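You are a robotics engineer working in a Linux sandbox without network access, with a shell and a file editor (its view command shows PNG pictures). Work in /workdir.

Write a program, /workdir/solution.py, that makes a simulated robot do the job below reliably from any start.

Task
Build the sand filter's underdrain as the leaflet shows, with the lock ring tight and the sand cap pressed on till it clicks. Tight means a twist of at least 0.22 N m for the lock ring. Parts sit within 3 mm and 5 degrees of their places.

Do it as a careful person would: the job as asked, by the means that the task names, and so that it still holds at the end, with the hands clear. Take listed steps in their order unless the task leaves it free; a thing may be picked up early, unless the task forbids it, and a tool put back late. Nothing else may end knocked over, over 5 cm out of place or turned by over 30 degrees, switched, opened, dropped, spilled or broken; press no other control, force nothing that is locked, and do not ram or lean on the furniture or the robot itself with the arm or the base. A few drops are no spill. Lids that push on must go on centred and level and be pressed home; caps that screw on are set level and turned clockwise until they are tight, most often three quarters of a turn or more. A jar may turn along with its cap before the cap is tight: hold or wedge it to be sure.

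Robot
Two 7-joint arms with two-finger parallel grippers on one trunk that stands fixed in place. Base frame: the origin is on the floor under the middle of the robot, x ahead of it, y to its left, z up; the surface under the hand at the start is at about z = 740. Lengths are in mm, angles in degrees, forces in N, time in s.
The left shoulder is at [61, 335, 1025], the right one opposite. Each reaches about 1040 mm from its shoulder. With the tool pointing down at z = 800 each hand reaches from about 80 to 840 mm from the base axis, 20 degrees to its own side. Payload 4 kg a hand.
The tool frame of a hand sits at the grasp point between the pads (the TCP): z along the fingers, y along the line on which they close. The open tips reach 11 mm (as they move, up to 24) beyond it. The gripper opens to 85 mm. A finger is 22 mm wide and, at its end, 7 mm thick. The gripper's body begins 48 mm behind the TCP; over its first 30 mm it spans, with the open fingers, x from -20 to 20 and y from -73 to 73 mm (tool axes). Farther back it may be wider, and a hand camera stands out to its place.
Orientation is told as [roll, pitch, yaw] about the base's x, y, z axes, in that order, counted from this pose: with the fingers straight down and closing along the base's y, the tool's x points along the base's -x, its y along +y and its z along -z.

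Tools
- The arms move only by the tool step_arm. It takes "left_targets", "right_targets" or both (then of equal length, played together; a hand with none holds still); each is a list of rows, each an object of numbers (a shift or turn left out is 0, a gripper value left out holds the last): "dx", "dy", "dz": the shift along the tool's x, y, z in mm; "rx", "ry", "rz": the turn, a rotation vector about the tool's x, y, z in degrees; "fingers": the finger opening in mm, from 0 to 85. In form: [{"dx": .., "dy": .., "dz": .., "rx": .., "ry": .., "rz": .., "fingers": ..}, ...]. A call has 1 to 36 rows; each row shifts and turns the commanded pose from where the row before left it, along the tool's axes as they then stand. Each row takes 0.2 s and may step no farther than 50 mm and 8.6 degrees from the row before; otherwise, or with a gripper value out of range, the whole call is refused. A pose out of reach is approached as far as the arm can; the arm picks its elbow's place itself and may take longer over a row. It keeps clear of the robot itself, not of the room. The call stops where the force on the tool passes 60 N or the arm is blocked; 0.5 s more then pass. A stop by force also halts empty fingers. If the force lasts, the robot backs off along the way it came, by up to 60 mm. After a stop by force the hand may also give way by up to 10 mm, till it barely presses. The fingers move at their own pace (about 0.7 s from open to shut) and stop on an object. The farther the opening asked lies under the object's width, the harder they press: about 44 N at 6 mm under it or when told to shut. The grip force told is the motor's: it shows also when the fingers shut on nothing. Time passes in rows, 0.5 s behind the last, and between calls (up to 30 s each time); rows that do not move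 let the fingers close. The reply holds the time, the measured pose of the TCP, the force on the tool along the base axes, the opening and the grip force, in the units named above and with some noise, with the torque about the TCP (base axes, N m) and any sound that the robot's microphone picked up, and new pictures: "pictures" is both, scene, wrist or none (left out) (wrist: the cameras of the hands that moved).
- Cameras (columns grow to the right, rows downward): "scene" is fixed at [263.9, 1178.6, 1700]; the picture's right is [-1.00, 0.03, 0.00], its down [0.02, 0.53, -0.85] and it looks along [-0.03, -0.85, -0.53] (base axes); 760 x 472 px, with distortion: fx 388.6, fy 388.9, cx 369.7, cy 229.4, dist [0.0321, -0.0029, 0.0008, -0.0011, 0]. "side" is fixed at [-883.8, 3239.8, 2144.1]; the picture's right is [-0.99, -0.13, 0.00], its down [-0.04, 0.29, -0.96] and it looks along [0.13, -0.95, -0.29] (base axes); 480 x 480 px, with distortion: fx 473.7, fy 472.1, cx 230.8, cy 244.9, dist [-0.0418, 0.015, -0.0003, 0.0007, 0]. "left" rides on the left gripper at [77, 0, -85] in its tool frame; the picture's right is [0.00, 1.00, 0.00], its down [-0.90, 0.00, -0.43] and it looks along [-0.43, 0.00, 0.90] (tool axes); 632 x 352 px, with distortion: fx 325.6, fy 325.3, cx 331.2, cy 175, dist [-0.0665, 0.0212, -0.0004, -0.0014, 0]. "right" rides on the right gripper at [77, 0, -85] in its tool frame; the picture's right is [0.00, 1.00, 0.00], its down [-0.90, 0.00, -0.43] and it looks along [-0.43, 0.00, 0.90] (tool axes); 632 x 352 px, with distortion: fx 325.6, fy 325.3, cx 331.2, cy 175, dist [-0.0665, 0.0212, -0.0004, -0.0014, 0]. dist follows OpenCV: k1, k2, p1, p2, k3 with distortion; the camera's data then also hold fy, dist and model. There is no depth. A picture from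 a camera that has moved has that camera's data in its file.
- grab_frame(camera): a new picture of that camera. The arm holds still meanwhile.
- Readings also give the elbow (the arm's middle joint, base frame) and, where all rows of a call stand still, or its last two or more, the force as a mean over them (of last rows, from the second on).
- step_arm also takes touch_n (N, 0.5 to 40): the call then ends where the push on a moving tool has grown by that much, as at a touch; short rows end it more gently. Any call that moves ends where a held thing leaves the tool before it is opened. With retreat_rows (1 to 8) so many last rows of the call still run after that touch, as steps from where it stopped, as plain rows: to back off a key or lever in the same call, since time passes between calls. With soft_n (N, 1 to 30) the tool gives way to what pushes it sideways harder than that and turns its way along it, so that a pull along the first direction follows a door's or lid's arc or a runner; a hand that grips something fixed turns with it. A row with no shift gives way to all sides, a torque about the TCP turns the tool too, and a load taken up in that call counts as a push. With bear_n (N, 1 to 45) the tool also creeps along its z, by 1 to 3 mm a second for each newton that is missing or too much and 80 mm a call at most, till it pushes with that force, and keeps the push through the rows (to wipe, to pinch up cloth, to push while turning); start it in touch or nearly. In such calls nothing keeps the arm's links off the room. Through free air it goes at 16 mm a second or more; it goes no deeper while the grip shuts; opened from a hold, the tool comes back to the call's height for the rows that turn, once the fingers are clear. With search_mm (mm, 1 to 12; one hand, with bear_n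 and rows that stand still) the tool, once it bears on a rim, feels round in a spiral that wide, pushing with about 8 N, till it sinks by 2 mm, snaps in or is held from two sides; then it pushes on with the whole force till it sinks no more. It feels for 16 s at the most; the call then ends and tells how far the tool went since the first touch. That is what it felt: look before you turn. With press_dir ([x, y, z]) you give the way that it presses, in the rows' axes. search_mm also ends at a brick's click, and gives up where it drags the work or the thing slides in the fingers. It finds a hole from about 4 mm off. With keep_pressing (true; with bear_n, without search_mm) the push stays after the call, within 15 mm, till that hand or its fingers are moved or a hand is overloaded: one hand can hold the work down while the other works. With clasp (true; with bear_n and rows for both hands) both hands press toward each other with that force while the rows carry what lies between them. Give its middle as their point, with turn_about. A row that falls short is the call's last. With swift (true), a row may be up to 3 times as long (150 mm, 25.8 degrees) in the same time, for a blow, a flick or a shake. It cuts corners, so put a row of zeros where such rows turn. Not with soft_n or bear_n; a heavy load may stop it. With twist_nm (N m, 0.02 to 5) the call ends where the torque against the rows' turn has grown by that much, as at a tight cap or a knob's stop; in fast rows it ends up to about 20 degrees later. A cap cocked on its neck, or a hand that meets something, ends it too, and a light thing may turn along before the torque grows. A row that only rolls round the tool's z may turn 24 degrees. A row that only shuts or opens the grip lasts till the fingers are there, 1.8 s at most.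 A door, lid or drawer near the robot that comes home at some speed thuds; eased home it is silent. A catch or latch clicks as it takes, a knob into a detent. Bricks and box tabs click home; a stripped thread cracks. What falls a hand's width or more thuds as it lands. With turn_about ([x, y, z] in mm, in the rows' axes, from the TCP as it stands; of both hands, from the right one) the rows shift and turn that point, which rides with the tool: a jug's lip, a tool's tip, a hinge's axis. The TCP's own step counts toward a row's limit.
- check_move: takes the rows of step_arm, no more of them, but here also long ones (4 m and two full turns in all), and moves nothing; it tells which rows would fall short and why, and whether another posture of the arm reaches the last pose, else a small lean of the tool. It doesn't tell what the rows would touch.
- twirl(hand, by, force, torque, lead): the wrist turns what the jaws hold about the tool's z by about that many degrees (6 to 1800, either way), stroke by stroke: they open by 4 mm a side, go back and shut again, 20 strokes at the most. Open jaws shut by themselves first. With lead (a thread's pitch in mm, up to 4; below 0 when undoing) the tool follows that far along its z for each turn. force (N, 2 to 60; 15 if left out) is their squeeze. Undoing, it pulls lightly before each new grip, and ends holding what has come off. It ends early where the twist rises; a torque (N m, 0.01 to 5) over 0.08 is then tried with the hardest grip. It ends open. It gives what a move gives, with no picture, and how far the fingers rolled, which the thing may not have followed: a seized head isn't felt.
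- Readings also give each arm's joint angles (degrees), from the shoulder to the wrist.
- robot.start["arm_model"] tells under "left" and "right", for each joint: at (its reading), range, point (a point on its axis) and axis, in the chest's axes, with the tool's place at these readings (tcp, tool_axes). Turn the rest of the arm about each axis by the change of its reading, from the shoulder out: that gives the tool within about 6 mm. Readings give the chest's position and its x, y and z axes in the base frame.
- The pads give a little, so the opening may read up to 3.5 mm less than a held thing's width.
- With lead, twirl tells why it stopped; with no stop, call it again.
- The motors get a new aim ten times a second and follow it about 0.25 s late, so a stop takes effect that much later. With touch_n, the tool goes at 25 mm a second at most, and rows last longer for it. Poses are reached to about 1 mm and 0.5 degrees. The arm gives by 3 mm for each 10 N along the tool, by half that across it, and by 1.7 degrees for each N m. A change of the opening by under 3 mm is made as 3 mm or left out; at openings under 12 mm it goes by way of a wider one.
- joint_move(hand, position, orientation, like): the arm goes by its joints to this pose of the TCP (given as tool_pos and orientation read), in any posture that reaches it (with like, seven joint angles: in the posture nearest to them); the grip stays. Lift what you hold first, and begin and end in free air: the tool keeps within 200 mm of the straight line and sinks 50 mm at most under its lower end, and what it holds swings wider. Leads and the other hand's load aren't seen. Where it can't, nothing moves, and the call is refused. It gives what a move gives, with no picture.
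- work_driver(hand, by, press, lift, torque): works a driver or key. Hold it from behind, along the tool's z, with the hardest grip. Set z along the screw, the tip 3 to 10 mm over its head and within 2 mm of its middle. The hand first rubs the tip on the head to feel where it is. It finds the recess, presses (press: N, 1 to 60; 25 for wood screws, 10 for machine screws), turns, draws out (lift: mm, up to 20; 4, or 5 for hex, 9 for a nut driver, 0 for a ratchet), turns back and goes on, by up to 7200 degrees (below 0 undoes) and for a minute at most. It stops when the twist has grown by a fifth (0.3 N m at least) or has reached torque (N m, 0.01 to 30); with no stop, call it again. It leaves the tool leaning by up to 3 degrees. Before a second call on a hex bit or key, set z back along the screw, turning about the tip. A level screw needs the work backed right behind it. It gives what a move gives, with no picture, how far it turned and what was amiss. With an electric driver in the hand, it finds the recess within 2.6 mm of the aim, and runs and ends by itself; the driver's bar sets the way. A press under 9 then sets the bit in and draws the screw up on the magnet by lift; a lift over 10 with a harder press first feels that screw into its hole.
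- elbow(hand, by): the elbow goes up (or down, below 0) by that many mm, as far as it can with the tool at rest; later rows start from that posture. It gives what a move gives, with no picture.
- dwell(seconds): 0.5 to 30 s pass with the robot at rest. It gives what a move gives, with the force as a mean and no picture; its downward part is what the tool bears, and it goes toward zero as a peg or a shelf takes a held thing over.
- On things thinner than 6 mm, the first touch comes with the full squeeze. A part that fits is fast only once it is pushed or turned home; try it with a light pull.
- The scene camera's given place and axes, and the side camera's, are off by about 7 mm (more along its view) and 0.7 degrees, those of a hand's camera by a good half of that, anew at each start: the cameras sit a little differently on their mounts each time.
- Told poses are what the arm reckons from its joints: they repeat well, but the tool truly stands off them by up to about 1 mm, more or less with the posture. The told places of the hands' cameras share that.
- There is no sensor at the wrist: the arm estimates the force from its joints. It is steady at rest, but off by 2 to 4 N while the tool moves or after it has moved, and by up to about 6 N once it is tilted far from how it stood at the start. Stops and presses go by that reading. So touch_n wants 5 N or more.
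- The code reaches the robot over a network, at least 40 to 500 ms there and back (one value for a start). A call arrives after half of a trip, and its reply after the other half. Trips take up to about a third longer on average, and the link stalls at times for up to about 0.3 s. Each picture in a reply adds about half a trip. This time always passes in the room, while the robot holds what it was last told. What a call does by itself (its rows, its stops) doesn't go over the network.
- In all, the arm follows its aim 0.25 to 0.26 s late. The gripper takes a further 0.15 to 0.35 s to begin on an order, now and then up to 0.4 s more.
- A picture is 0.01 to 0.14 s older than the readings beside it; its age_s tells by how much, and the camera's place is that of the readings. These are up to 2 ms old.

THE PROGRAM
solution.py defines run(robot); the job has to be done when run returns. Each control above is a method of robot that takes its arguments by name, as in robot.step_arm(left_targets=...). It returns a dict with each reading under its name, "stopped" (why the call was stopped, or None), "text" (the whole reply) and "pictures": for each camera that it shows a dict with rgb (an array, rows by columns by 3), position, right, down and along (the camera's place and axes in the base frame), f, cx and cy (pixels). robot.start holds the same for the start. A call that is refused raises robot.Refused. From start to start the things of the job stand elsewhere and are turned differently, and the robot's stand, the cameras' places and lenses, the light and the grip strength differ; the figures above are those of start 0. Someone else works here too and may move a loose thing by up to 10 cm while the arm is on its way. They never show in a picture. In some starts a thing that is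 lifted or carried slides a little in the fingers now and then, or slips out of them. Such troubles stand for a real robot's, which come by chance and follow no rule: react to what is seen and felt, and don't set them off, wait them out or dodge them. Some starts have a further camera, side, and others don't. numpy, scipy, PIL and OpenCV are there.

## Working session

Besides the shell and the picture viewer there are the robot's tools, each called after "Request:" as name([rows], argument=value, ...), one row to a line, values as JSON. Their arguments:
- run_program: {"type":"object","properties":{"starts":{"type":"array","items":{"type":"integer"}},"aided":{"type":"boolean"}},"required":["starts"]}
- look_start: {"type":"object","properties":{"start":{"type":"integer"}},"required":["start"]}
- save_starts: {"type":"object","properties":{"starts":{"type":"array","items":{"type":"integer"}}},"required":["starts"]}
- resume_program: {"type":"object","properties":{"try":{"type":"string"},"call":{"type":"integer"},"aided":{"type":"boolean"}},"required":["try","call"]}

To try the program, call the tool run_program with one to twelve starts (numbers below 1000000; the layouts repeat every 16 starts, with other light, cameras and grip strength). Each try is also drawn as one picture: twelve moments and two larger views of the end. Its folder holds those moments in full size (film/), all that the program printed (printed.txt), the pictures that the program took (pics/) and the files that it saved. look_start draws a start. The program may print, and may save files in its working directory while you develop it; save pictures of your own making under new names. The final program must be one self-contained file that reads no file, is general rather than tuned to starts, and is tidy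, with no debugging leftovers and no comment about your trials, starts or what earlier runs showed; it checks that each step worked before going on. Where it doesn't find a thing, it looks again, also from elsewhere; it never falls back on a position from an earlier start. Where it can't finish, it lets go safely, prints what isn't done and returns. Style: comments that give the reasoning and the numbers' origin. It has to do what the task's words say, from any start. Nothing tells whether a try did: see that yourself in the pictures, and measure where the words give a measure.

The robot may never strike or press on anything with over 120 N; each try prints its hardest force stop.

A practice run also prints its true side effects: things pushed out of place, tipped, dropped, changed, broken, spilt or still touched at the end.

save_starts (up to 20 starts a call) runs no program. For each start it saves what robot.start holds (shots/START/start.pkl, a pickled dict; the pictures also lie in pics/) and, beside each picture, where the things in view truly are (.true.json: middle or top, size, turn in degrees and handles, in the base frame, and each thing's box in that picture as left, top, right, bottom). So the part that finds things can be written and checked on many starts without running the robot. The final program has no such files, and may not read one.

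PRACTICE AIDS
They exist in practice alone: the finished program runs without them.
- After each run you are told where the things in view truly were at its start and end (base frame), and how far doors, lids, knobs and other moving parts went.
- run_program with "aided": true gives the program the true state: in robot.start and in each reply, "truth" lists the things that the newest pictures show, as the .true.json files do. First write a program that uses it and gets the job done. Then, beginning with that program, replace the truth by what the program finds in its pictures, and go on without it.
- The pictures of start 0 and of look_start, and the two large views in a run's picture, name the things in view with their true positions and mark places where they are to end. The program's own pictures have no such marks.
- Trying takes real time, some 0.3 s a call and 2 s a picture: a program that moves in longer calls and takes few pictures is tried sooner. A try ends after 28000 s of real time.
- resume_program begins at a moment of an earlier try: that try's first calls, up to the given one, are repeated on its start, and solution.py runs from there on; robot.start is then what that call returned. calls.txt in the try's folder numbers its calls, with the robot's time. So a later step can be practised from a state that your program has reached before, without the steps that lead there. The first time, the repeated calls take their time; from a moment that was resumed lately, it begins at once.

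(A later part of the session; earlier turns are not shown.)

```bash
cd /workdir && cat src/40_vision.py src/50_arm.py
```

```text
# ---------------------------------------------------------------------------
# Seeing. Only the hand cameras are used: the fixed ones may stand metres away.
# ---------------------------------------------------------------------------

# The hand camera's given place and axes (right, down, along) in the tool frame.
GIVEN_MOUNT = pose((77, 0, -85), turn(Y * -25.5) @ turn(Z * 90))


def tip_reach(opening):
    """How far the finger tips stand beyond the TCP: they swing on links 57 long (11 open, 24 shut)."""
    return np.sqrt(57.1 ** 2 - (opening / 2 - 4.9) ** 2) - 32.5


def finger_blocks(opening):
    """Corners of the convex blocks of both fingers that show in the hand's picture."""
    tip, y = tip_reach(opening), opening / 2
    blocks = [[(11, y, tip), (11, y + 7, tip), (11, y, tip - 38), (11, y + 7, tip - 38)],
              [(8, y + 7, tip - 6), (8, y + 13, tip - 6), (8, y + 7, tip - 38), (8, y + 15, tip - 38)],
              [(17, y + 1, tip - 37), (17, y + 14, tip - 37), (12, y + 34, tip - 45), (12, y + 45, -55), (20, y / 2, -55)]]
    return [np.array([(front * x, side * y, z) for x, y, z in block for front in (-1, 1)])
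            for block in blocks for side in (-1, 1)]


def colour_classes(rgb):
    """Each pixel's colour class, and the table's brightness.

    Light and colour cast differ, so colours are taken as log ratios to the teal table's.
    Each limit lies about midway between the two classes that it parts."""
    log = np.log(cv2.GaussianBlur(rgb, (0, 0), 0.9) + 6)
    red, blue, bright = log[..., 0] - log[..., 1], log[..., 2] - log[..., 1], log[..., 1]
    table = (red < -0.17) & (red > -0.55) & (np.abs(blue) < 0.14) & (bright > 4.1)
    base = (-0.36, -0.02, 4.75)
    if table.sum() > 3000:
        base = np.median(red[table]), np.median(blue[table]), np.percentile(bright[table], 60)
    red, blue, bright = red - base[0], blue - base[1], bright - base[2]
    classes = np.select(
        [(red < -0.3) & (bright > 0.15), blue > 0.25, (blue < -0.13) & (red < 0.03), (blue < -0.35) & (blue < -1.15 * red),
         (red > 0.55) & (blue < -0.4 * red), red > 0.6, (bright < -0.62) & (red > 0.12), bright < -1.05,
         (red > 0.18) & (blue > 0.022), red > 0.18],
        [HIDDEN, BLUE, GREEN, YELLOW, ORANGE, RED, BLACK, BLACK, GREY, WHITE], TEAL)      # the first is pool water
    return classes.astype(np.uint8), float(np.exp(base[2]))


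class Picture:
    """A hand camera's picture with the pose of the tool that carried it."""

    def __init__(self, data, tool, opening, mount):
        self.data, self.tool = data, tool
        self.lens = np.array([[data["f"], 0, data["cx"]], [0, data.get("fy", data["f"]), data["cy"]], [0, 0, 1]])
        self.dist = np.array(data.get("dist", np.zeros(5)), float)
        rgb = np.asarray(data["rgb"], np.float32)
        self.classes, brightness = colour_classes(rgb)
        self.rgb = cv2.GaussianBlur(rgb, (0, 0), 0.6) * (120 / brightness)
        self.height, self.width = self.classes.shape
        self.mount_at(mount)
        fingers = np.zeros_like(self.classes)
        for block in finger_blocks(opening):
            cv2.fillConvexPoly(fingers, cv2.convexHull(self.project(carry(tool, block)).astype(np.int32)), 1)
        # 4 mm of mounting error shifts the fingers by 11 px until the mount has been measured.
        margin = 27 if mount is GIVEN_MOUNT else 7
        self.classes[cv2.dilate(fingers, np.ones((margin, margin))) > 0] = HIDDEN

    def mount_at(self, mount):
        self.camera = self.tool @ mount
        self.eye = self.camera[:3, 3]

    def project(self, points):
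        local = (points - self.eye) @ self.camera[:3, :3]
        # The lens formula holds inside the picture only, so what lies far outside is pinned there.
        x, y = np.clip(local[..., :2] / np.maximum(local[..., 2:], 1.0), -2, 2).T
        k1, k2, p1, p2, k3 = self.dist
        rr = x * x + y * y
        gain = 1 + rr * (k1 + rr * (k2 + rr * k3))
        bent = np.array([x * gain + 2 * p1 * x * y + p2 * (rr + 2 * x * x),
                         y * gain + p1 * (rr + 2 * y * y) + 2 * p2 * x * y]).T
        return bent * np.diag(self.lens)[:2] + self.lens[:2, 2]

    def on_plane(self, pixels, point, normal=Z):
        """Where the rays through these pixels meet a plane."""
        flat = cv2.undistortPoints(np.array(pixels, float).reshape(-1, 1, 2), self.lens, self.dist)[:, 0]
        rays = np.column_stack([flat, np.ones(len(flat))]) @ self.camera[:3, :3].T
        return self.eye + rays * (np.dot(point - self.eye, normal) / (rays @ normal))[:, None]

    def class_at(self, pixels):
        u, v = np.round(pixels).astype(int).T
        inside = (u >= 2) & (v >= 2) & (u < self.width - 2) & (v < self.height - 2)
        return np.where(inside, self.classes[v * inside, u * inside], HIDDEN)

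    def scale(self, point):
        """Pixels per mm at this point."""
        return self.lens[0, 0] / max(np.dot(point - self.eye, self.camera[:3, 2]), 30.0)

    def stencil(self, kind, at):
        """The thing's silhouette as a small mask, and that mask's upper left corner."""
        pixels = self.project(carry(at, kind.mesh.points))
        corner = np.floor(pixels.min(0)).astype(int)
        mask = np.zeros((np.ceil(pixels.max(0)).astype(int) - corner + 1)[::-1], np.uint8)
        faces = kind.mesh.faces[kind.mesh.facing(carry(inverse(at), self.eye))]
        for face in ((pixels - corner) * 16).astype(np.int32)[faces]:
            cv2.fillConvexPoly(mask, face, 1, shift=4)
        return mask, corner

    def silhouette(self, kind, at):
        mask, corner = self.stencil(kind, at)
        return cut(mask, -corner, (self.height, self.width)) > 0

    def may_show(self, thing):
        return bool((self.class_at(self.project(thing.cloud[::5])) != HIDDEN).any())

    def edges(self, kind, at, reach, others=()):
        """Look for the thing's edges within reach pixels of where the pose puts them.

        For each edge point in view: the point, the pixels that it crosses its edge by per mm of
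        shift, how far off the picture's edge lies, that edge's weight, and whether it is a contour."""
        eye = carry(inverse(at), self.eye)
        spacing = max(1.5, 3 / self.scale(carry(at, kind.middle)))
        points, along, contour = kind.mesh.outline(eye, spacing)
        use = ~kind.mesh.hides(eye, points)
        total = max(np.sum(contour & use), 1)
        points, along = carry(at, points), along @ at[:3, :3].T
        pixels = self.project(points)
        across = (self.project(points + 0.05 * along) - pixels) @ [[0, 1], [-1, 0]]
        across /= np.maximum(np.linalg.norm(across, axis=1, keepdims=True), 1e-9)
        use &= self.class_at(pixels) != HIDDEN
        for other in others:
            near = use & (distance_to_line(other.middle, self.eye, points) < other.kind.size)
            if near.any():
                back = inverse(other.pose)
                use[near] = ~other.kind.mesh.hides(carry(back, self.eye), carry(back, points[near]), 1.5)
        points, pixels, across, contour = points[use], pixels[use], across[use], contour[use]
        if not use.any():
            return Edges(points, points, *np.zeros((2, 0)), contour, 0.0)
        steps = np.arange(-reach - 1, reach + 1.1, 0.5)
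        colours = 0
        for aside in (-1, 0, 1):                # three lines side by side, against the grain
            line = (pixels + aside * across @ [[0, 1], [-1, 0]])[:, None] + steps[:, None] * across[:, None]
            colours += cv2.remap(self.rgb, line.astype(np.float32), None, cv2.INTER_LINEAR,
                                 borderMode=cv2.BORDER_REPLICATE) / 3
        slope = np.linalg.norm(colours[:, 2:] - colours[:, :-2], axis=2)
        before, here, after, steps = slope[:, :-2], slope[:, 1:-1], slope[:, 2:], steps[2:-2]
        merit = np.minimum(here, 18) * np.exp(-(steps / reach) ** 2) * ((here > before) & (here >= after))
        best = np.arange(len(merit)), merit.argmax(1)
        bend = np.minimum(before[best] - 2 * here[best] + after[best], -1e-6)
        offset = steps[best[1]] + np.clip(0.25 * (before[best] - after[best]) / bend, -0.25, 0.25)
        # Grain alone makes slopes of up to 3 grey levels a pixel; a clear edge makes 10 or more.
        weight = np.clip((here[best] - 3) / 7, 0, 1) * (merit[best] > 0)
        gain = np.column_stack([np.sum((self.project(points + 0.05 * e) - pixels) * across, 1) / 0.05 for e in (X, Y, Z)])
        return Edges(points, gain, offset, weight, contour, contour.sum() / total)


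Edges = namedtuple("Edges", "points gain offset weight contour share")
# support: the part of the contour in view that lies on an edge; share: the part that is in view.
Fit = namedtuple("Fit", "pose support share")


def cut(image, corner, shape, fill=0):
    """A window of an image that may reach over its border."""
    shift = np.array([[1, 0, -corner[0]], [0, 1, -corner[1]]], float)
    return cv2.warpAffine(image, shift, (int(shape[1]), int(shape[0])), flags=cv2.INTER_NEAREST, borderValue=fill)


def distance_to_line(point, start, ends):
    rays = ends - start
    along = np.clip(rays @ (point - start) / np.sum(rays * rays, 1), 0, 1)
    return np.linalg.norm(start + along[:, None] * rays - point, axis=1)


def motion_gain(edges, frame):
    """Pixels of edge shift for each mm along and each degree about the axes of a frame."""
    gain, arm = edges.gain @ frame[:3, :3], carry(inverse(frame), edges.points)
    return np.hstack([gain, np.radians(np.cross(arm, gain))])


def moved(p, frame, motion):
    return frame @ pose(motion[:3], turn(motion[3:])) @ inverse(frame) @ p


def robust(edges, reach):
    """Weights that let stray edges count little."""
    return edges.weight * np.where(edges.contour, 1.0, 0.5) / (1 + (edges.offset / (0.3 * reach)) ** 2)


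# How far a fit may move a thing, as shifts and turns; 0 holds it.
ON_TABLE = (20, 20, 0, 0, 0, 20)
FREE = (10, 10, 10, 10, 10, 10)
PROPPED = (6, 6, 1.5, 5, 5, 5)                  # one picture tells little of the height


def refine(pictures, kind, at, freedom=ON_TABLE, axes=np.eye(3), others=(), reaches=(4, 3, 2, 1.5, 1.5)):
    """Move a thing until its edges lie on the pictures' edges."""
    freedom, total = np.array(freedom, float), np.zeros(6)
    if not kind.period:                         # a round thing's turn about its axis doesn't show
        freedom[3:] *= np.abs(at[:3, 2] @ axes) < 0.97
    for reach in reaches:
        frame = pose(carry(at, kind.middle), axes)
        found = [picture.edges(kind, at, reach, others) for picture in pictures]
        gain = np.vstack([motion_gain(e, frame) for e in found]) * freedom
        offset = np.concatenate([e.offset for e in found])
        # Neighbouring edge points err together, so each counts as a fifth of a measurement.
        weight = np.concatenate([robust(e, reach) for e in found]) * 0.2
        step = np.linalg.solve(gain.T @ (gain * weight[:, None]) + np.eye(6), gain.T @ (weight * offset) - total)
        total += step
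        at = moved(at, frame, step * freedom)
    return judge(pictures, kind, at, others)


def judge(pictures, kind, at, others=()):
    """How well the pictures bear out this pose. An edge counts within 1 px or 0.5 mm."""
    hits, count, share = 0.0, 0, 0.0
    for picture in pictures:
        slack = max(1.0, 0.5 * picture.scale(carry(at, kind.middle)))
        e = picture.edges(kind, at, slack + 1, others)
        hits += np.sum(np.minimum(2 * e.weight, 1) * e.contour * (np.abs(e.offset) < slack))
        count += e.contour.sum()
        share = max(share, e.share)
    return Fit(at, hits / max(count, 1), share)


def evidence(picture, kind, taken=None):
    """What each pixel says for a thing covering it: its colour is for it, bare table against it."""
    votes = np.full(10, -0.3, np.float32)
    votes[TEAL], votes[HIDDEN] = -1, 0
    if kind.colour in (WHITE, GREY):
        votes[[WHITE, GREY, BLACK]] = 0.3, 0.3, 0       # these two hues lie close, and slots look black
    votes[kind.colour] = 1
    votes = votes[picture.classes]
    if kind is BASKET:                                  # the table shows between its slats
        votes = cv2.morphologyEx(votes, cv2.MORPH_CLOSE, np.ones((11, 11)))
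    if taken is not None:
        votes[taken] = np.minimum(votes[taken], -0.1).clip(-0.3)
    return votes


def slide(picture, kind, at, votes, window, normal=Z):
    """Shift a pose by up to window mm, square to normal, to where its silhouette gets the most votes."""
    middle = carry(at, kind.middle)
    mask, corner = picture.stencil(kind, at)
    pad = int(min(window * picture.scale(middle), 150)) + 1
    sums = cv2.matchTemplate(cut(votes, corner - pad, np.add(mask.shape, 2 * pad)), mask.astype(np.float32), cv2.TM_CCORR)
    v, u = np.indices(sums.shape) - pad
    best = np.argmax(sums - 0.02 * np.hypot(u, v))      # ties go to the smaller shift
    pixel = picture.project(middle[None]) + [u.flat[best], v.flat[best]]
    return sums.flat[best], shifted(at, picture.on_plane(pixel, middle, normal)[0] - middle)


def coverage(picture, kind, at, votes):
    """The votes under a silhouette: their sum, and their mean over what is in view."""
    under = picture.silhouette(kind, at) & (picture.classes != HIDDEN)
    total = float(votes[under].sum())
    return total, total / max(under.sum(), 1)


def explain(picture, kinds, blob, taken, table, others=()):
    """The kind and resting pose that best account for a patch of colour: (merit, kind, fit) or None."""
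    v, u = np.nonzero(blob)
    inner = np.argmin((u - u.mean()) ** 2 + (v - v.mean()) ** 2)
    pixel = (u.mean(), v.mean()) if len(kinds) == 1 else (u[inner], v[inner])
    trials = []
    for kind in kinds:
        votes = evidence(picture, kind, taken)
        for tilt in kind.tilts:
            lift = carry(kind.resting(np.zeros(3), tilt, 0), kind.middle)[2]
            place = picture.on_plane(pixel, Z * (table + lift))[0] - Z * lift
            if np.dot(place - picture.eye, picture.camera[:3, 2]) < 60 + lift:
                continue
            if tilt % 180:
                yaws = range(0, 360, 12 if kind.size > 45 else 30)
            else:
                yaws = range(0, max(kind.period, 1), 9)
            tried = [slide(picture, kind, kind.resting(place, tilt, yaw), votes, kind.size) for yaw in yaws]
            tried.sort(key=lambda t: -t[0])
            # The silhouette's shape changes with its place, so the best ones are slid once more.
            trials += [(*slide(picture, kind, at, votes, 8), kind, tilt, votes) for _, at in tried[:3]]
    trials.sort(key=lambda t: -t[0])
    best = None
    for total, at, kind, tilt, votes in trials[:7]:
        if total < max(0.6 * trials[0][0], 30):
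            break
        fit = refine([picture], kind, at, others=others)
        total, mean = coverage(picture, kind, fit.pose, votes)
        merit = total * fit.support * (1.0 if tilt == kind.tilts[0] else 0.85)
        if mean > 0.35 and fit.support > 0.55 and fit.share > 0.3 and (best is None or merit > best[0]):
< truncated lines 283-313 >
...        if best is None or not (outline & blob).any():
                failed |= blob
            if best is not None:
                found.append(best[1:])
                others.append(Thing(best[1], best[2].pose))
                taken |= outline
    return found


def hues(kind):
    return (WHITE, GREY) if kind.colour in (WHITE, GREY) else (kind.colour,)


def sightings(pictures, kind, takens, table):
    """Points where patches of the kind's colour in these pictures lie on one another's rays, likeliest first."""
    masks = [cv2.GaussianBlur((np.isin(p.classes, hues(kind)) & ~taken).astype(np.float32), (0, 0), 9)
             for p, taken in zip(pictures, takens)]
    found = []
    for picture, taken in zip(pictures, takens):
        for blob in islice(blobs(picture, hues(kind), taken, table), 3):
            pixel = np.mean(np.nonzero(blob), 1)[::-1]
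            ray = np.vstack([picture.on_plane(pixel, Z * (table + height)) for height in range(5, 230, 5)])
            votes = sum(cv2.remap(mask, p.project(ray)[None].astype(np.float32), None, cv2.INTER_LINEAR)[0]
                        for p, mask in zip(pictures, masks))
            found.append((votes.max(), ray[votes.argmax()]))
    return [point for _, point in sorted(found, key=lambda f: -f[0])]


def fit_anyhow(pictures, kind, point, takens, others):
    """Fits of a thing near a point, with its axis any way, in pictures from different sides."""
    votes = [evidence(picture, kind, taken) for picture, taken in zip(pictures, takens)]
    step, trials = 12 if kind.size > 45 else 20, []
    for tilt in np.linspace(0, max(kind.tilts), max(kind.tilts) // step + 1):
        for yaw in np.linspace(0, 360, int(360 / step * np.sin(np.radians(tilt))) + 1, endpoint=False):
            axes = turn(Z * yaw) @ turn(Y * tilt)
            at = pose(point - axes @ kind.middle, axes)
            totals, slid = zip(*(slide(p, kind, at, v, kind.size) for p, v in zip(pictures, votes)))
            # Each picture puts the middle on a ray; it is taken to lie where the rays come nearest.
            middles = [carry(s, kind.middle) for s in slid]
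            across = [np.eye(3) - np.outer(r, r) for r in (unit(m - p.eye) for m, p in zip(middles, pictures))]
            shift = np.linalg.solve(sum(across) + 0.01 * np.eye(3), sum(a @ (m - point) for a, m in zip(across, middles)))
            trials.append((sum(totals), shifted(at, shift)))
    poses = [at for _, at in sorted(trials, key=lambda t: -t[0])[:40]]
    poses.sort(key=lambda at: -sum(coverage(p, kind, at, v)[0] for p, v in zip(pictures, votes)))
    fits = [refine(pictures, kind, at, FREE, others=others, reaches=(5, 4, 3, 2, 1.5, 1.5)) for at in poses[:8]]
    if max(kind.tilts) > 90:                    # end over end it has much the same silhouette
        best = max(fits, key=lambda f: f.support).pose
        over = best @ pose(2 * kind.middle, turn(X * 180))
        fits.append(refine(pictures, kind, over, FREE, others=others, reaches=(5, 4, 3, 2, 1.5, 1.5)))
    return [f for f in fits if f.share > 0.35 and np.mean([coverage(p, kind, f.pose, v)[1] for p, v in zip(pictures, votes)]) > 0.1]


def off_table(picture):
    """Pixels beyond the table top, which is convex: floor and pool are no parts."""
    teal = cv2.morphologyEx((picture.classes == TEAL).astype(np.uint8), cv2.MORPH_OPEN, np.ones((7, 7)))
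    top = np.zeros_like(teal)
    if teal.any():
        cv2.fillConvexPoly(top, cv2.convexHull(cv2.findNonZero(teal)), 1)
    return top == 0


# ---------------------------------------------------------------------------
# The arms.
# ---------------------------------------------------------------------------

# From the arm model: upper arm 421 and forearm 314 long, the wrist 310 behind the TCP.
UPPER_ARM, FOREARM, HAND = 421.0, 314.0, 310.0
# Shoulder-to-wrist distances that keep the elbow about 5 degrees off its stop and 25 off straight.
NEAREST, FARTHEST = 262.0, 718.0
TABLE = 740.0                                   # as the task gives it


class Setback(Exception):
    """A step didn't work; it may work when tried again."""


def hand_boxes(opening):
    """Boxes (low and high corner, tool frame) round pads, links, body, wrist, camera, plug and wrist housing."""
    tip, y = tip_reach(opening), opening / 2
    links = min(y + 40, 74)
    return np.array([
        [(-11, y, tip - 38), (11, y + 13, tip)], [(-11, -y - 13, tip - 38), (11, -y, tip)],
        [(-20, -links, -95), (20, links, tip - 38)], [(-40, -40, -150), (40, 40, -80)],
        [(-48, -48, -HAND - 50), (48, 48, -150)], [(35, -17, -115), (97, 17, -78)],
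        [(-60, -22, -120), (-35, 22, -80)], [(35, -48, -172), (84, 48, -128)]], float)


def box_cloud(boxes, spacing=20):
    """Points throughout these boxes, their corners among them."""
    grids = [np.meshgrid(*(np.linspace(a, b, int((b - a) / spacing) + 2) for a, b in box.T)) for box in boxes]
    return np.vstack([np.stack(grid, -1).reshape(-1, 3) for grid in grids])


def gap_to_boxes(boxes, points):
    if not len(points):
        return np.inf
    outside = np.maximum(np.maximum(boxes[:, None, 0] - points, points - boxes[:, None, 1]), 0)
    return float(np.sqrt(np.min(np.sum(outside * outside, 2))))


def lowest(boxes, p):
    """The height of the lowest corner of boxes that are given in the frame p."""
    return p[2, 3] + (boxes * p[2, :3]).min(1).sum(1).min()


def tool_axes(yaw, pitch=0.0, roll=0.0):
    """Tool pointing down, then leaning about its x (roll) and about its closing line (pitch)."""
    return turn(Z * yaw) @ turn(X * roll) @ turn(Y * pitch) @ DOWN


def lean_and_yaw(rotation):
    """An orientation as a yaw and the turn vector that then leans the tool from straight down."""
    lean = swing(-Z, rotation[:, 2])
    return turn_vector(lean), heading(-(lean.T @ rotation)[:, 0])


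def backed(p, distance):
    return shifted(p, -distance * p[:3, 2])


def straight(start, end, step=45.0):
    """Poses along a straight line, within a row's limits."""
    change = inverse(start) @ end
    n = int(max(norm(change[:3, 3]) / step, norm(turn_vector(change[:3, :3])) / 8.4)) + 1
    return [blend(start, end, (i + 1) / n) for i in range(n)]


class Arm:
    """One arm with its gripper and camera."""

    def __init__(self, robot, side):
        self.robot, self.side = robot, side
        self.sign = 1 if side == "left" else -1
        self.shoulder = np.add(robot.start["chest position"], robot.start["arm_model"][side]["point"][1])
        self.mount, self.table = GIVEN_MOUNT, TABLE      # both are measured with this arm's camera
        self.held, self.grip = None, None       # the thing in the fingers, and its pose in the tool frame
        self.pinched = 0.0                      # the opening at which they stopped on it
        self.bias = np.eye(4)                   # how far off that thing's pose a fit from so near lands
        self.sounds = []                        # what the microphone picked up in this arm's calls
        self.read(robot.start)
        self.aim = self.tool                    # rows count from the commanded pose, not the measured one

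    def read(self, reply):
        self.reply = reply
        self.sounds += re.findall(r"heard[^\n]*", reply.get("text", ""))
        self.tool = pose(reply[self.side + "_tool_pos"], from_rpy(*reply[self.side + "_orientation"]))
        self.opening = reply[self.side + "_opening"]
        self.squeeze = reply[self.side + "_finger_force"]
        self.force = np.array(reply[self.side + "_force"])
        self.joints = reply[self.side + "_joint angles"]
        self.elbow = np.array(reply[self.side + "_elbow"])
        if self.held is not None:
            self.held.pose = self.tool @ self.grip

    def call(self, control, **arguments):
        """A control that moves this arm in its own way."""
        self.read(getattr(self.robot, control)(hand=self.side, **arguments))
        self.aim = self.tool
        return self.reply

    def follow(self, poses, fingers=None, **options):
        """Move through the poses, one a row. Returns why the arm stopped early, or None."""
        for first in range(0, len(poses), 36):
            chunk, rows = [self.aim] + poses[first:first + 36], []
            for before, after in zip(chunk, chunk[1:]):
                step = inverse(before) @ after
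                rows.append(dict(zip(("dx", "dy", "dz", "rx", "ry", "rz"),
                                     map(float, (*step[:3, 3], *turn_vector(step[:3, :3]))))))
                if fingers is not None:
                    rows[-1]["fingers"] = float(np.clip(fingers, 0, 85))
            self.read(self.robot.step_arm(**{self.side + "_targets": rows}, **options))
            # The tool rests within about 0.5 mm of the commanded pose, so each reading corrects the reckoning.
            self.aim = blend(chunk[-1], self.tool, 0.6)
            if self.reply["stopped"] or "bear_n" in options or not self.is_at(chunk[-1], 3, 2):
                self.aim = self.tool
            if self.reply["stopped"]:
                return self.reply["stopped"]
        return None

    def is_at(self, p, distance, angle):
        return alike(p, self.tool, distance, angle)

    def go(self, target, step=45.0, **options):
        return self.follow(straight(self.aim, target, step), **options)

    def nudge(self, shift, **options):
        """Shift the commanded pose, so that a correction made before is kept."""
        return self.go(shifted(self.aim, shift), **options)

    def roll(self, angle, step=24.0, lead=0.0, **options):
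        """Turn about the tool's z, clockwise as seen from behind, and follow a thread of this lead."""
        turns = np.linspace(0, angle, int(abs(angle) / (step + 1e-6)) + 2)[1:]
        return self.follow([self.aim @ pose(Z * lead * a / 360, turn(Z * a)) for a in turns], **options)

    def room_to_roll(self, way):
        """How far the tool can roll this way (1 or -1) while the last joint stays 25 degrees off its end."""
        return 150 - way * self.sign * self.joints[6]

    def settle(self, target, tolerance=0.4):
        """The joints stick by about 0.5 mm but read finely, so what is left over is moved again."""
        for _ in range(4):
            stop = self.go(target)
            error = target[:3, 3] - self.tool[:3, 3]
            log('     settle', error) #D
            if stop or norm(error * (1, 1, 0.5)) < tolerance:
                return stop
        return None

    def set_fingers(self, opening):
        """A row that only works the grip lasts till the fingers are there."""
        return self.follow([self.aim], fingers=opening)

    def hold(self, thing, at):
        """Note that a thing is held at about this pose. The pads keep its axis square to their closing line."""
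        kind, grip = thing.kind, inverse(self.tool) @ at
        axis, middle = unit(grip[:3, 2] * (1, 0, 1)), carry(grip, kind.middle)
        if kind.period:
            axes = swing(grip[:3, 2], axis) @ grip[:3, :3]
        else:                                   # a round thing's y is taken along the tool's
            axes = np.column_stack([np.cross(Y, axis), Y, axis])
        middle[1] = kind.aside
        self.held, self.grip = thing, pose(middle - axes @ kind.middle, axes)
        thing.pose = self.tool @ self.grip

    def look(self):
        data = self.robot.grab_frame(camera=self.side)["pictures"][self.side]
        return Picture(data, self.tool, self.opening, self.mount)

    def rest(self):
        """One still row, so that the arm has settled for a picture."""
        self.follow([self.aim])

    def wrist(self, p):
        return p[:3, 3] - HAND * p[:3, 2] - self.shoulder

    def forearm(self, p):
        """The forearm's direction at this pose, with the elbow up."""
        wrist = self.wrist(p)
        span, ahead = np.clip(norm(wrist), 120, UPPER_ARM + FOREARM - 1), unit(wrist)
        along = (UPPER_ARM ** 2 - FOREARM ** 2 + span ** 2) / (2 * span)
        elbow = along * ahead + np.sqrt(UPPER_ARM ** 2 - along ** 2) * unit(Z - ahead * ahead[2])
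        return unit(wrist - elbow)

    def reaches(self, p, spare=0.0):
        """Within reach, with the wrist bent neither to its stop (117 degrees) nor straight."""
        return (NEAREST + spare <= norm(self.wrist(p)) <= FARTHEST - spare
                and 14 < angle_between(self.forearm(p), p[:3, 2]) < 108)

    def twist(self, p):
        """The last joint's angle at this pose, counted about the tool's z. It ends at 175 either way."""
        bend_axis = np.cross(self.forearm(p), p[:3, 2])
        return heading(-(bend_axis @ p[:3, :3])[[1, 0]])

    def within_reach(self, p):
        """The pose, shifted level toward or away from the shoulder as far as reach demands."""
        wrist = self.wrist(p)
        out = norm(wrist[:2])
        low, high = (np.sqrt(max(limit ** 2 - wrist[2] ** 2, 0)) for limit in (NEAREST + 5, FARTHEST - 5))
        return shifted(p, (np.clip(out, low, high) - out) * level(heading(wrist)))

    def sweep(self, start, end, other_way=False):
        """Poses from start (where the arm is now) to end, turning the way that the last joint has room for."""
        (lean_a, yaw_a), (lean_b, yaw_b) = lean_and_yaw(start[:3, :3]), lean_and_yaw(end[:3, :3])
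        now, then = self.sign * self.joints[6], self.twist(end)
        if abs(then) > 168 and now * then < 0:          # the elbow can lend the last few degrees
            then -= 360 * np.sign(then)
        unwind = now - then + wrap(heading(self.wrist(end)) - heading(self.wrist(start)))
        spin = unwind + wrap(yaw_b - yaw_a - unwind)
        if other_way:
            spin -= 360 * np.sign(spin)
        shift = end[:3, 3] - start[:3, 3]
        n = int(max(norm(shift) / 40, (abs(spin) + norm(lean_b - lean_a)) / 8.2)) + 1
        poses = [pose(start[:3, 3] + t * shift, turn(lean_a + t * (lean_b - lean_a)) @ tool_axes(yaw_a + t * spin))
                 for t in np.arange(1, n + 1) / n]
        between = [start] + [self.within_reach(p) for p in poses[:-1]] + [end]
        return [q for a, b in zip(between, between[1:]) for q in straight(a, b, 49)]

    def route(self, target, height, other_way=False):
        """Up to a height, across, and down to the target."""
        above = [self.within_reach(shifted(p, Z * (height - p[2, 3]))) if p[2, 3] < height - 1 else p
                 for p in (self.aim, target)]
        up = straight(self.aim, above[0]) if above[0] is not self.aim else []
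        down = straight(above[1], target) if above[1] is not target else []
        return up + self.sweep(*above, other_way) + down

    def raise_elbow(self):
        """The arm keeps whatever posture it drifts into, so the elbow is put back up now and then."""
        best = (self.wrist(self.tool) - FOREARM * self.forearm(self.tool) + self.shoulder)[2]
        if self.elbow[2] < best - 45:
            self.call("elbow", by=float(best - self.elbow[2]))
```

```bash
cd /workdir && sed -n 278,318p src/40_vision.py; cat src/60_world.py src/65_grasps.py
```

```text
            break
        fit = refine([picture], kind, at, others=others)
        total, mean = coverage(picture, kind, fit.pose, votes)
        merit = total * fit.support * (1.0 if tilt == kind.tilts[0] else 0.85)
        if mean > 0.35 and fit.support > 0.55 and fit.share > 0.3 and (best is None or merit > best[0]):
            best = merit, kind, fit
    return best


def blobs(picture, colours, taken, table):
    """Unexplained patches of these colours, largest first. Plank joints and fringes are too thin to count."""
    mask = (np.isin(picture.classes, colours) & ~taken).astype(np.uint8)
    count, labels, stats, centres = cv2.connectedComponentsWithStats(cv2.morphologyEx(mask, cv2.MORPH_OPEN, np.ones((3, 3))))
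    for i in np.argsort(-stats[1:, cv2.CC_STAT_AREA]) + 1:
        place = picture.on_plane(centres[i], Z * table)[0]
        if stats[i, cv2.CC_STAT_AREA] > max(40, 150 * picture.scale(place) ** 2):      # 150 mm2: a quarter of the cap
            yield labels == i


def grow(mask, pixels):
    return cv2.dilate(mask.astype(np.uint8), np.ones((2 * pixels + 1, 2 * pixels + 1))) > 0


def detect(picture, kinds, taken, table, others=()):
    """Things of these kinds that rest on the table outside the taken pixels: a list of (kind, fit)."""
    found, taken, others = [], taken.copy(), list(others)
    for colours in ((RED,), (ORANGE,), (YELLOW,), (GREEN,), (BLUE,), (BLACK,), (WHITE, GREY)):
        matching = [kind for kind in kinds if kind.colour in colours]
        failed = np.zeros_like(taken)
        for _ in range(14 if matching else 0):
            blob = next(blobs(picture, colours, taken | failed, table), None)
            if blob is None:
                break
            best = explain(picture, matching, blob, taken, table, others)
            outline = None if best is None else grow(picture.silhouette(best[1], best[2].pose), 2)
            if best is None or not (outline & blob).any():
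                failed |= blob
            if best is not None:
                found.append(best[1:])
                others.append(Thing(best[1], best[2].pose))
                taken |= outline
# ---------------------------------------------------------------------------
# What lies where.
# ---------------------------------------------------------------------------

class World:
    """The table and the things on it, kept up to date from every picture."""

    def __init__(self):
        self.table = TABLE
        self.border = None                      # outline of the table top, as far as seen
        self.things = []

    def all(self, kind):
        return [t for t in self.things if t.kind is kind]

    def one(self, kind):
        return next(iter(self.all(kind)), None)

    def missing(self):
        return [kind for kind in PARTS + (HOLDER,)
                if sum(not t.doubt for t in self.all(kind)) < (8 if kind is LATERAL else 1)]

    def room_on_table(self, point):
        return cv2.pointPolygonTest(self.border, (float(point[0]), float(point[1])), True)

    def map_table(self, pictures):
        """The table top is the convex hull of all that shows its colour."""
        points = [] if self.border is None else [self.border]
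        for picture in pictures:
            teal = cv2.morphologyEx((picture.classes == TEAL).astype(np.uint8), cv2.MORPH_OPEN, np.ones((15, 15)))
            if teal.any():
                corners = cv2.convexHull(cv2.findNonZero(teal))[:, 0]
                points.append(picture.on_plane(corners, Z * self.table)[:, :2].astype(np.float32))
        if not points:
            raise Setback("the table isn't in view")
        self.border = cv2.convexHull(np.vstack(points))[:, 0]

    def map_leaflet(self, pictures):
        """Search for the board as a white area with bare table before it and to both its sides."""
        best, spans = np.array([800.0, 0.0, 0.0]), ((280, 20), (360, 30), (30, 5))
        for margin in (24, 6):
            ups, sides = np.array([0.1, 0.2, 0.3, 0.45])[:, None] * (139, 0, 263), np.linspace(-185, 185, 12)[:, None] * Y
            inside = np.vstack([sides + margin * unit((139, 0, 263)), ups + Y * (210 - margin), ups - Y * (210 - margin)])
            outside = np.vstack([sides - X * margin, ups + Y * (210 + margin), ups - Y * (210 + margin)])
            grid = np.stack(np.meshgrid(*[np.arange(-s, s + 0.1, d) for s, d in spans]), -1).reshape(-1, 3) + best
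            score = np.zeros(len(grid))
            for yaw in np.unique(grid[:, 2]):
                rows = grid[:, 2] == yaw
                origins = np.column_stack([grid[rows, :2], np.full(rows.sum(), self.table)])[:, None]
                for picture in pictures:
                    a, b = (picture.class_at(picture.project((origins + points @ turn(Z * yaw).T).reshape(-1, 3)))
                            .reshape(rows.sum(), -1) for points in (inside, outside))
                    score[rows] += np.sum(((a == WHITE) & (b == TEAL)) - 1.0 * (a == TEAL), 1)
            best, spans = grid[score.argmax()], ((32, 4), (40, 5), (6, 1))
        self.things = [t for t in self.things if t.kind is not LEAFLET]
        if score.max() > 12:
            self.things.append(Thing(LEAFLET, pose((*best[:2], self.table), turn(Z * best[2]))))

    def others(self, thing):
        return [t for t in self.things if t is not thing and not t.doubt]

    def track(self, picture, thing, window=6.0):
        """Refit a thing near its last pose. Returns the fit and the mean vote under it."""
        votes, others = evidence(picture, thing.kind), self.others(thing)
        freedom = ON_TABLE if thing.ready(self.table) else PROPPED
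        fit = refine([picture], thing.kind, thing.pose, freedom, others=others, reaches=(3, 2, 1.5, 1.5))
        if fit.support < 0.85:
            start = slide(picture, thing.kind, thing.pose, votes, window)[1]
            fit = max(fit, refine([picture], thing.kind, start, freedom, others=others), key=lambda f: f.support)
        return fit, coverage(picture, thing.kind, fit.pose, votes)[1]

    def locate(self, thing, pictures):
        """Find a thing that may have fallen over, or onto others, in pictures from different sides."""
        kind, others = thing.kind, self.others(thing)
        fits = [refine(pictures, kind, thing.pose, FREE, others=others)]
        takens = [off_table(picture) for picture in pictures]
        for picture, taken in zip(pictures, takens):
            for other in others:
                if other.kind.colour in hues(kind) and picture.may_show(other):
                    taken |= grow(picture.silhouette(other.kind, other.pose), 8 if other.kind is LEAFLET else 2)
        tried = []
        for point in sightings(pictures, kind, takens, self.table):
            if max(f.support for f in fits) > 0.85 or len(tried) == 3:
                break
            views = [n for n, p in enumerate(pictures) if p.class_at(p.project(point[None]))[0] != HIDDEN][:3]
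            if len(views) > 1 and all(norm(point - other) > 25 for other in tried):
                tried.append(point)
                fits += fit_anyhow([pictures[n] for n in views], kind, point, [takens[n] for n in views], others)
        fits = [f for f in fits if f.support > 0.6 and f.share > 0.35 and carry(f.pose, kind.mesh.points)[:, 2].min() > self.table - 5]
        log('   locate', kind.name, tried, [round(f.support, 2) for f in fits]) #D
        if fits:
            thing.pose, thing.doubt = max(fits, key=lambda f: f.support).pose, 0.0
            if thing.ready(self.table, 6, 4):
                thing.settle(self.table)
                thing.pose = refine(pictures, kind, thing.pose, others=others).pose
            log('   located', thing.middle, 'tilt', thing.tilt, 'yaw', thing.yaw, 'low', thing.cloud[:, 2].min() - self.table) #D
        truth(kind.name) #D

    def observe(self, picture, skip=()):
        """Bring the map in line with a picture. Returns the things that it bears out."""
        taken, confirmed = off_table(picture), []
        for thing in self.things:
            if thing.doubt or not picture.may_show(thing):
                continue
            if thing.kind is not LEAFLET and not thing.built_in and thing not in skip:
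                fit, vote = self.track(picture, thing)
                if fit.support > 0.65 and fit.share > 0.3 and vote > 0.2:
                    confirmed.append(thing)
                    if fit.share > 0.55:
                        thing.pose = fit.pose
                elif fit.share > 0.3 and (vote < -0.2 or fit.share > 0.7 and fit.support < 0.55 and thing.kind is not PIPE):
                    thing.doubt = 100.0         # it is gone from there, by 10 cm at most if someone moved it
                    continue
            taken |= grow(picture.silhouette(thing.kind, thing.pose), 8 if thing.kind is LEAFLET else 3)
        unsure = [t for t in self.things if t not in confirmed and not t.built_in and t not in skip]
        kinds = [kind for kind in PARTS + (HOLDER,) if kind in self.missing() or any(t.kind is kind for t in unsure)]
        for kind, fit in detect(picture, kinds, taken, self.table, self.others(None)):
            found = Thing(kind, fit.pose)
            if fit.support < 0.7 or fit.share < 0.55 or self.room_on_table(found.middle) < 0:
                continue
            # It is a thing that was missed at its place, else a new one, else one that has moved unseen.
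            same = sorted((t for t in unsure if t.kind is kind), key=lambda t: (not t.doubt, norm(t.middle - found.middle)))
            near = [t for t in same if norm(t.middle - found.middle) < (25 if not t.doubt else 130)]
            if not near and len(self.all(kind)) < (8 if kind is LATERAL else 1):
                self.things.append(found)
                confirmed.append(found)
            elif same:
                thing = (near + same)[0]
                thing.pose, thing.doubt = fit.pose, 0.0
                unsure.remove(thing)
                confirmed.append(thing)
        return confirmed

    def calibrate(self, arm, pictures):
        """Find the mount, and the table's height, at which the things keep their places in all these pictures."""
        things = [t for t in self.others(None) if t.kind in PARTS and t.kind is not PIPE]
        motion, errors = np.zeros(6), [np.inf]
        for window in (14, 4):
            sightings = []
            for picture in pictures:
                for i, thing in enumerate(things):
                    if picture.may_show(thing):
                        fit, vote = self.track(picture, thing, window)
                        if fit.support > 0.7 and fit.share > 0.7 and vote > 0.3:
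                            sightings.append((picture, i, picture.project(carry(fit.pose, [thing.kind.middle]))[0]))
            if len(sightings) < 12:
                return False
            middles = np.array([t.middle for t in things])

            def misfit(x):
                mount = moved(GIVEN_MOUNT, GIVEN_MOUNT, x[:6])
                places = middles + np.column_stack([x[7:].reshape(-1, 2), np.full(len(things), x[6])])
                for picture in pictures:
                    picture.mount_at(mount)
                pixels = np.concatenate([p.project(places[i:i + 1])[0] - pixel for p, i, pixel in sightings])
                # The task gives the mount's error as about 4 mm and 0.4 degrees; a sighting is good to 0.5 px.
                return np.concatenate([pixels / 0.5, x[:3] / 8, x[3:6] / 0.8, x[6:] / 30])

            x = least_squares(misfit, np.concatenate([motion, np.zeros(1 + 2 * len(things))]), loss="soft_l1").x
            errors, motion = np.abs(misfit(x)[:2 * len(sightings)]) * 0.5, x[:6]
            for thing, shift in zip(things, x[7:].reshape(-1, 2)):
                thing.pose = shifted(thing.pose, (*shift, 0))
            self.set_table(self.table + x[6])
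        arm.mount, arm.table = moved(GIVEN_MOUNT, GIVEN_MOUNT, motion), self.table
        return np.median(errors) < 0.8

    def set_table(self, height):
        for thing in self.things:
            thing.pose = shifted(thing.pose, Z * (height - self.table))
        self.table = height

    def obstacles(self, but=()):
        """Points on all things; one that has gone astray blocks the whole patch where it may be."""
        clouds = [np.zeros((0, 3))]
        for thing in self.things:
            if thing not in but:
                clouds.append(thing.cloud)
                if thing.doubt and thing.kind is PIPE:
                    clouds += [thing.cloud[::20] + r * level(a) for r in (50, 100) for a in range(0, 360, 20)]
        return np.vstack(clouds)


def clearance(arm, p, opening, points, limit=40.0):
    """The least distance from the hand at pose p, its forearm and what it holds, to these points."""
    boxes = hand_boxes(opening)
    local = carry(inverse(p), points)
    local = local[(np.abs(local[:, :2]).max(1) < 100 + limit) & (local[:, 2] < boxes[0, 1, 2] + limit)]
    wrist, back = backed(p, HAND)[:3, 3], -arm.forearm(p)
    tall = points[points[:, 2] > wrist[2] - 50 - limit] - wrist
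    forearm = np.linalg.norm(tall - np.clip(tall @ back, 0, FOREARM)[:, None] * back, axis=1) - 50       # it is 100 thick
    gap = min(gap_to_boxes(boxes, local), forearm.min(initial=limit))
    if arm.held is not None:
        gap = min(gap, thing_clearance(arm.held.kind, p @ arm.grip, points, limit))
    return gap


def headroom(arm, p, opening):
    """How far the hand behind the pads stays over the table."""
    return lowest(hand_boxes(opening)[2:], p) - arm.table


def thing_clearance(kind, at, points, limit=40.0):
    """The least distance from the cylinder round a thing to these points."""
    local = carry(inverse(at), points) - kind.middle
    out = np.maximum(np.hypot(local[:, 0], local[:, 1]) - kind.radius, 0)
    beyond = np.maximum(np.abs(local[:, 2]) - kind.length / 2, 0)
    return float(np.hypot(out, beyond).min(initial=limit))


# ---------------------------------------------------------------------------
# Where the fingers can take a thing.
# ---------------------------------------------------------------------------

Grasp = namedtuple("Grasp", "cost arm tool width opening")
LEANS = (0, 8, -8, 16, -16, 24, -24, 32, -32)


def standing_grasps(thing):
    """Tool poses round a thing that stands, each with its lean."""
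    kind = thing.kind
    # The pipe is built in as it is taken, and only a lean with the camera up leaves the hub in view under it.
    for pitch in [p for p in LEANS if p >= 0 or kind is not PIPE]:
        for yaw in range(0, 360, 15):
            axes = tool_axes(yaw, pitch)
            # A leaning pad hangs lowest at one corner, so it meets the thing 5 mm from that corner.
            tip = (-6 * np.sign(round(axes[2, 0], 3)) * (not kind.aside), kind.aside, tip_reach(kind.width - 3))
            point = carry(thing.pose, Z * kind.tips) + Z * (11 - abs(tip[0])) * abs(axes[2, 0])
            yield abs(pitch), pose(point - axes @ tip, axes), kind.width


def lying_grasps(thing, table):
    """Tool poses across a lateral that lies. The only one without a lean has the camera over the knob."""
    width = thing.kind.width
    corners = np.array([(x, side * (w / 2 + 7), tip_reach(w)) for x in (-11, 11) for side in (-1, 1) for w in (width, width + 16)])
    for reverse in (0, 180):
        for pitch in LEANS:
            for roll in (0, 7, -7, 14, -14):
                axes = tool_axes(heading(thing.axis) + reverse, pitch, roll)
                # The tips pass the axis by 11 mm if that keeps them 2 mm over the table, and by 4 at the least.
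                tool = pose(thing.middle - axes[:, 2] * (tip_reach(width) - 11), axes)
                short = max(table + 2 - carry(tool, corners)[:, 2].min(), 0) / -axes[2, 2]
                if short < 7:
                    yield np.hypot(pitch, roll) + reverse / 180, backed(tool, short), width


def usual_grasps(thing, table):
    return lying_grasps(thing, table) if thing.kind is LATERAL else standing_grasps(thing)


def righting_pitch(kind, axis):
    """The tool's pitch at which a thing rests in its usual way, if it is held with its axis so."""
    angle = heading((-axis[2], -axis[0]))
    return min((wrap(sign * kind.tilts[0] - angle) for sign in (1, -1)), key=abs)


def odd_grasps(thing, table):
    """Tool poses across a thing that lies anyhow, each with a measure of how awkward it is to take and set right.

    Near the table the hand can lean by 45 degrees with the camera down and by 60 with it up."""
    kind, points = thing.kind, np.vstack([thing.cloud, carry(thing.pose, thing.kind.mesh.points)])
    across = np.cross(Z, thing.axis) if 1 < thing.tilt < 179 else thing.pose[:3, 1]
    for line in (turn(thing.axis * spin) @ unit(across) for spin in range(0, 360, 15)):
        for way in (turn(line * pitch) @ -thing.axis for pitch in np.arange(0, 360, 7.5) if abs(line[2]) < 0.6):
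            axes, lean = np.column_stack([np.cross(line, way), line, way]), angle_between(way, -Z)
            pitch = righting_pitch(kind, thing.axis @ axes)
            awkward = (lean + 0.7 * abs(pitch) + 3 * max(pitch - 60, -45 - pitch, 0) + 30 * abs(line[2])) / 2
            for n, (width, z) in enumerate(kind.pinches if lean < 61 else ()):
                # Where on the pads the thing is met: off their middle, and back from their tips. The last is the lowest corner.
                for aside, depth in ((0, 11), (0, 7), (0, 4), (-7 * np.sign(axes[2, 0]), 4)):
                    tool = pose(carry(thing.pose, Z * z) - axes @ (aside, kind.aside, tip_reach(width) - depth), axes)
                    boxes = hand_boxes(width + 6)
                    if lowest(boxes[:2], tool) > table + 1.5 and gap_to_boxes(boxes, carry(inverse(tool), points)) > 0.7:
                        yield awkward + 2 * n + (11 - depth + abs(aside)) / 2, tool, width
                        break


def viewpoint(tool):
    """Back from a grasp and to the side, so that the thing shows near the picture's middle."""
    return tool @ pose((-20, 0, -70))
```

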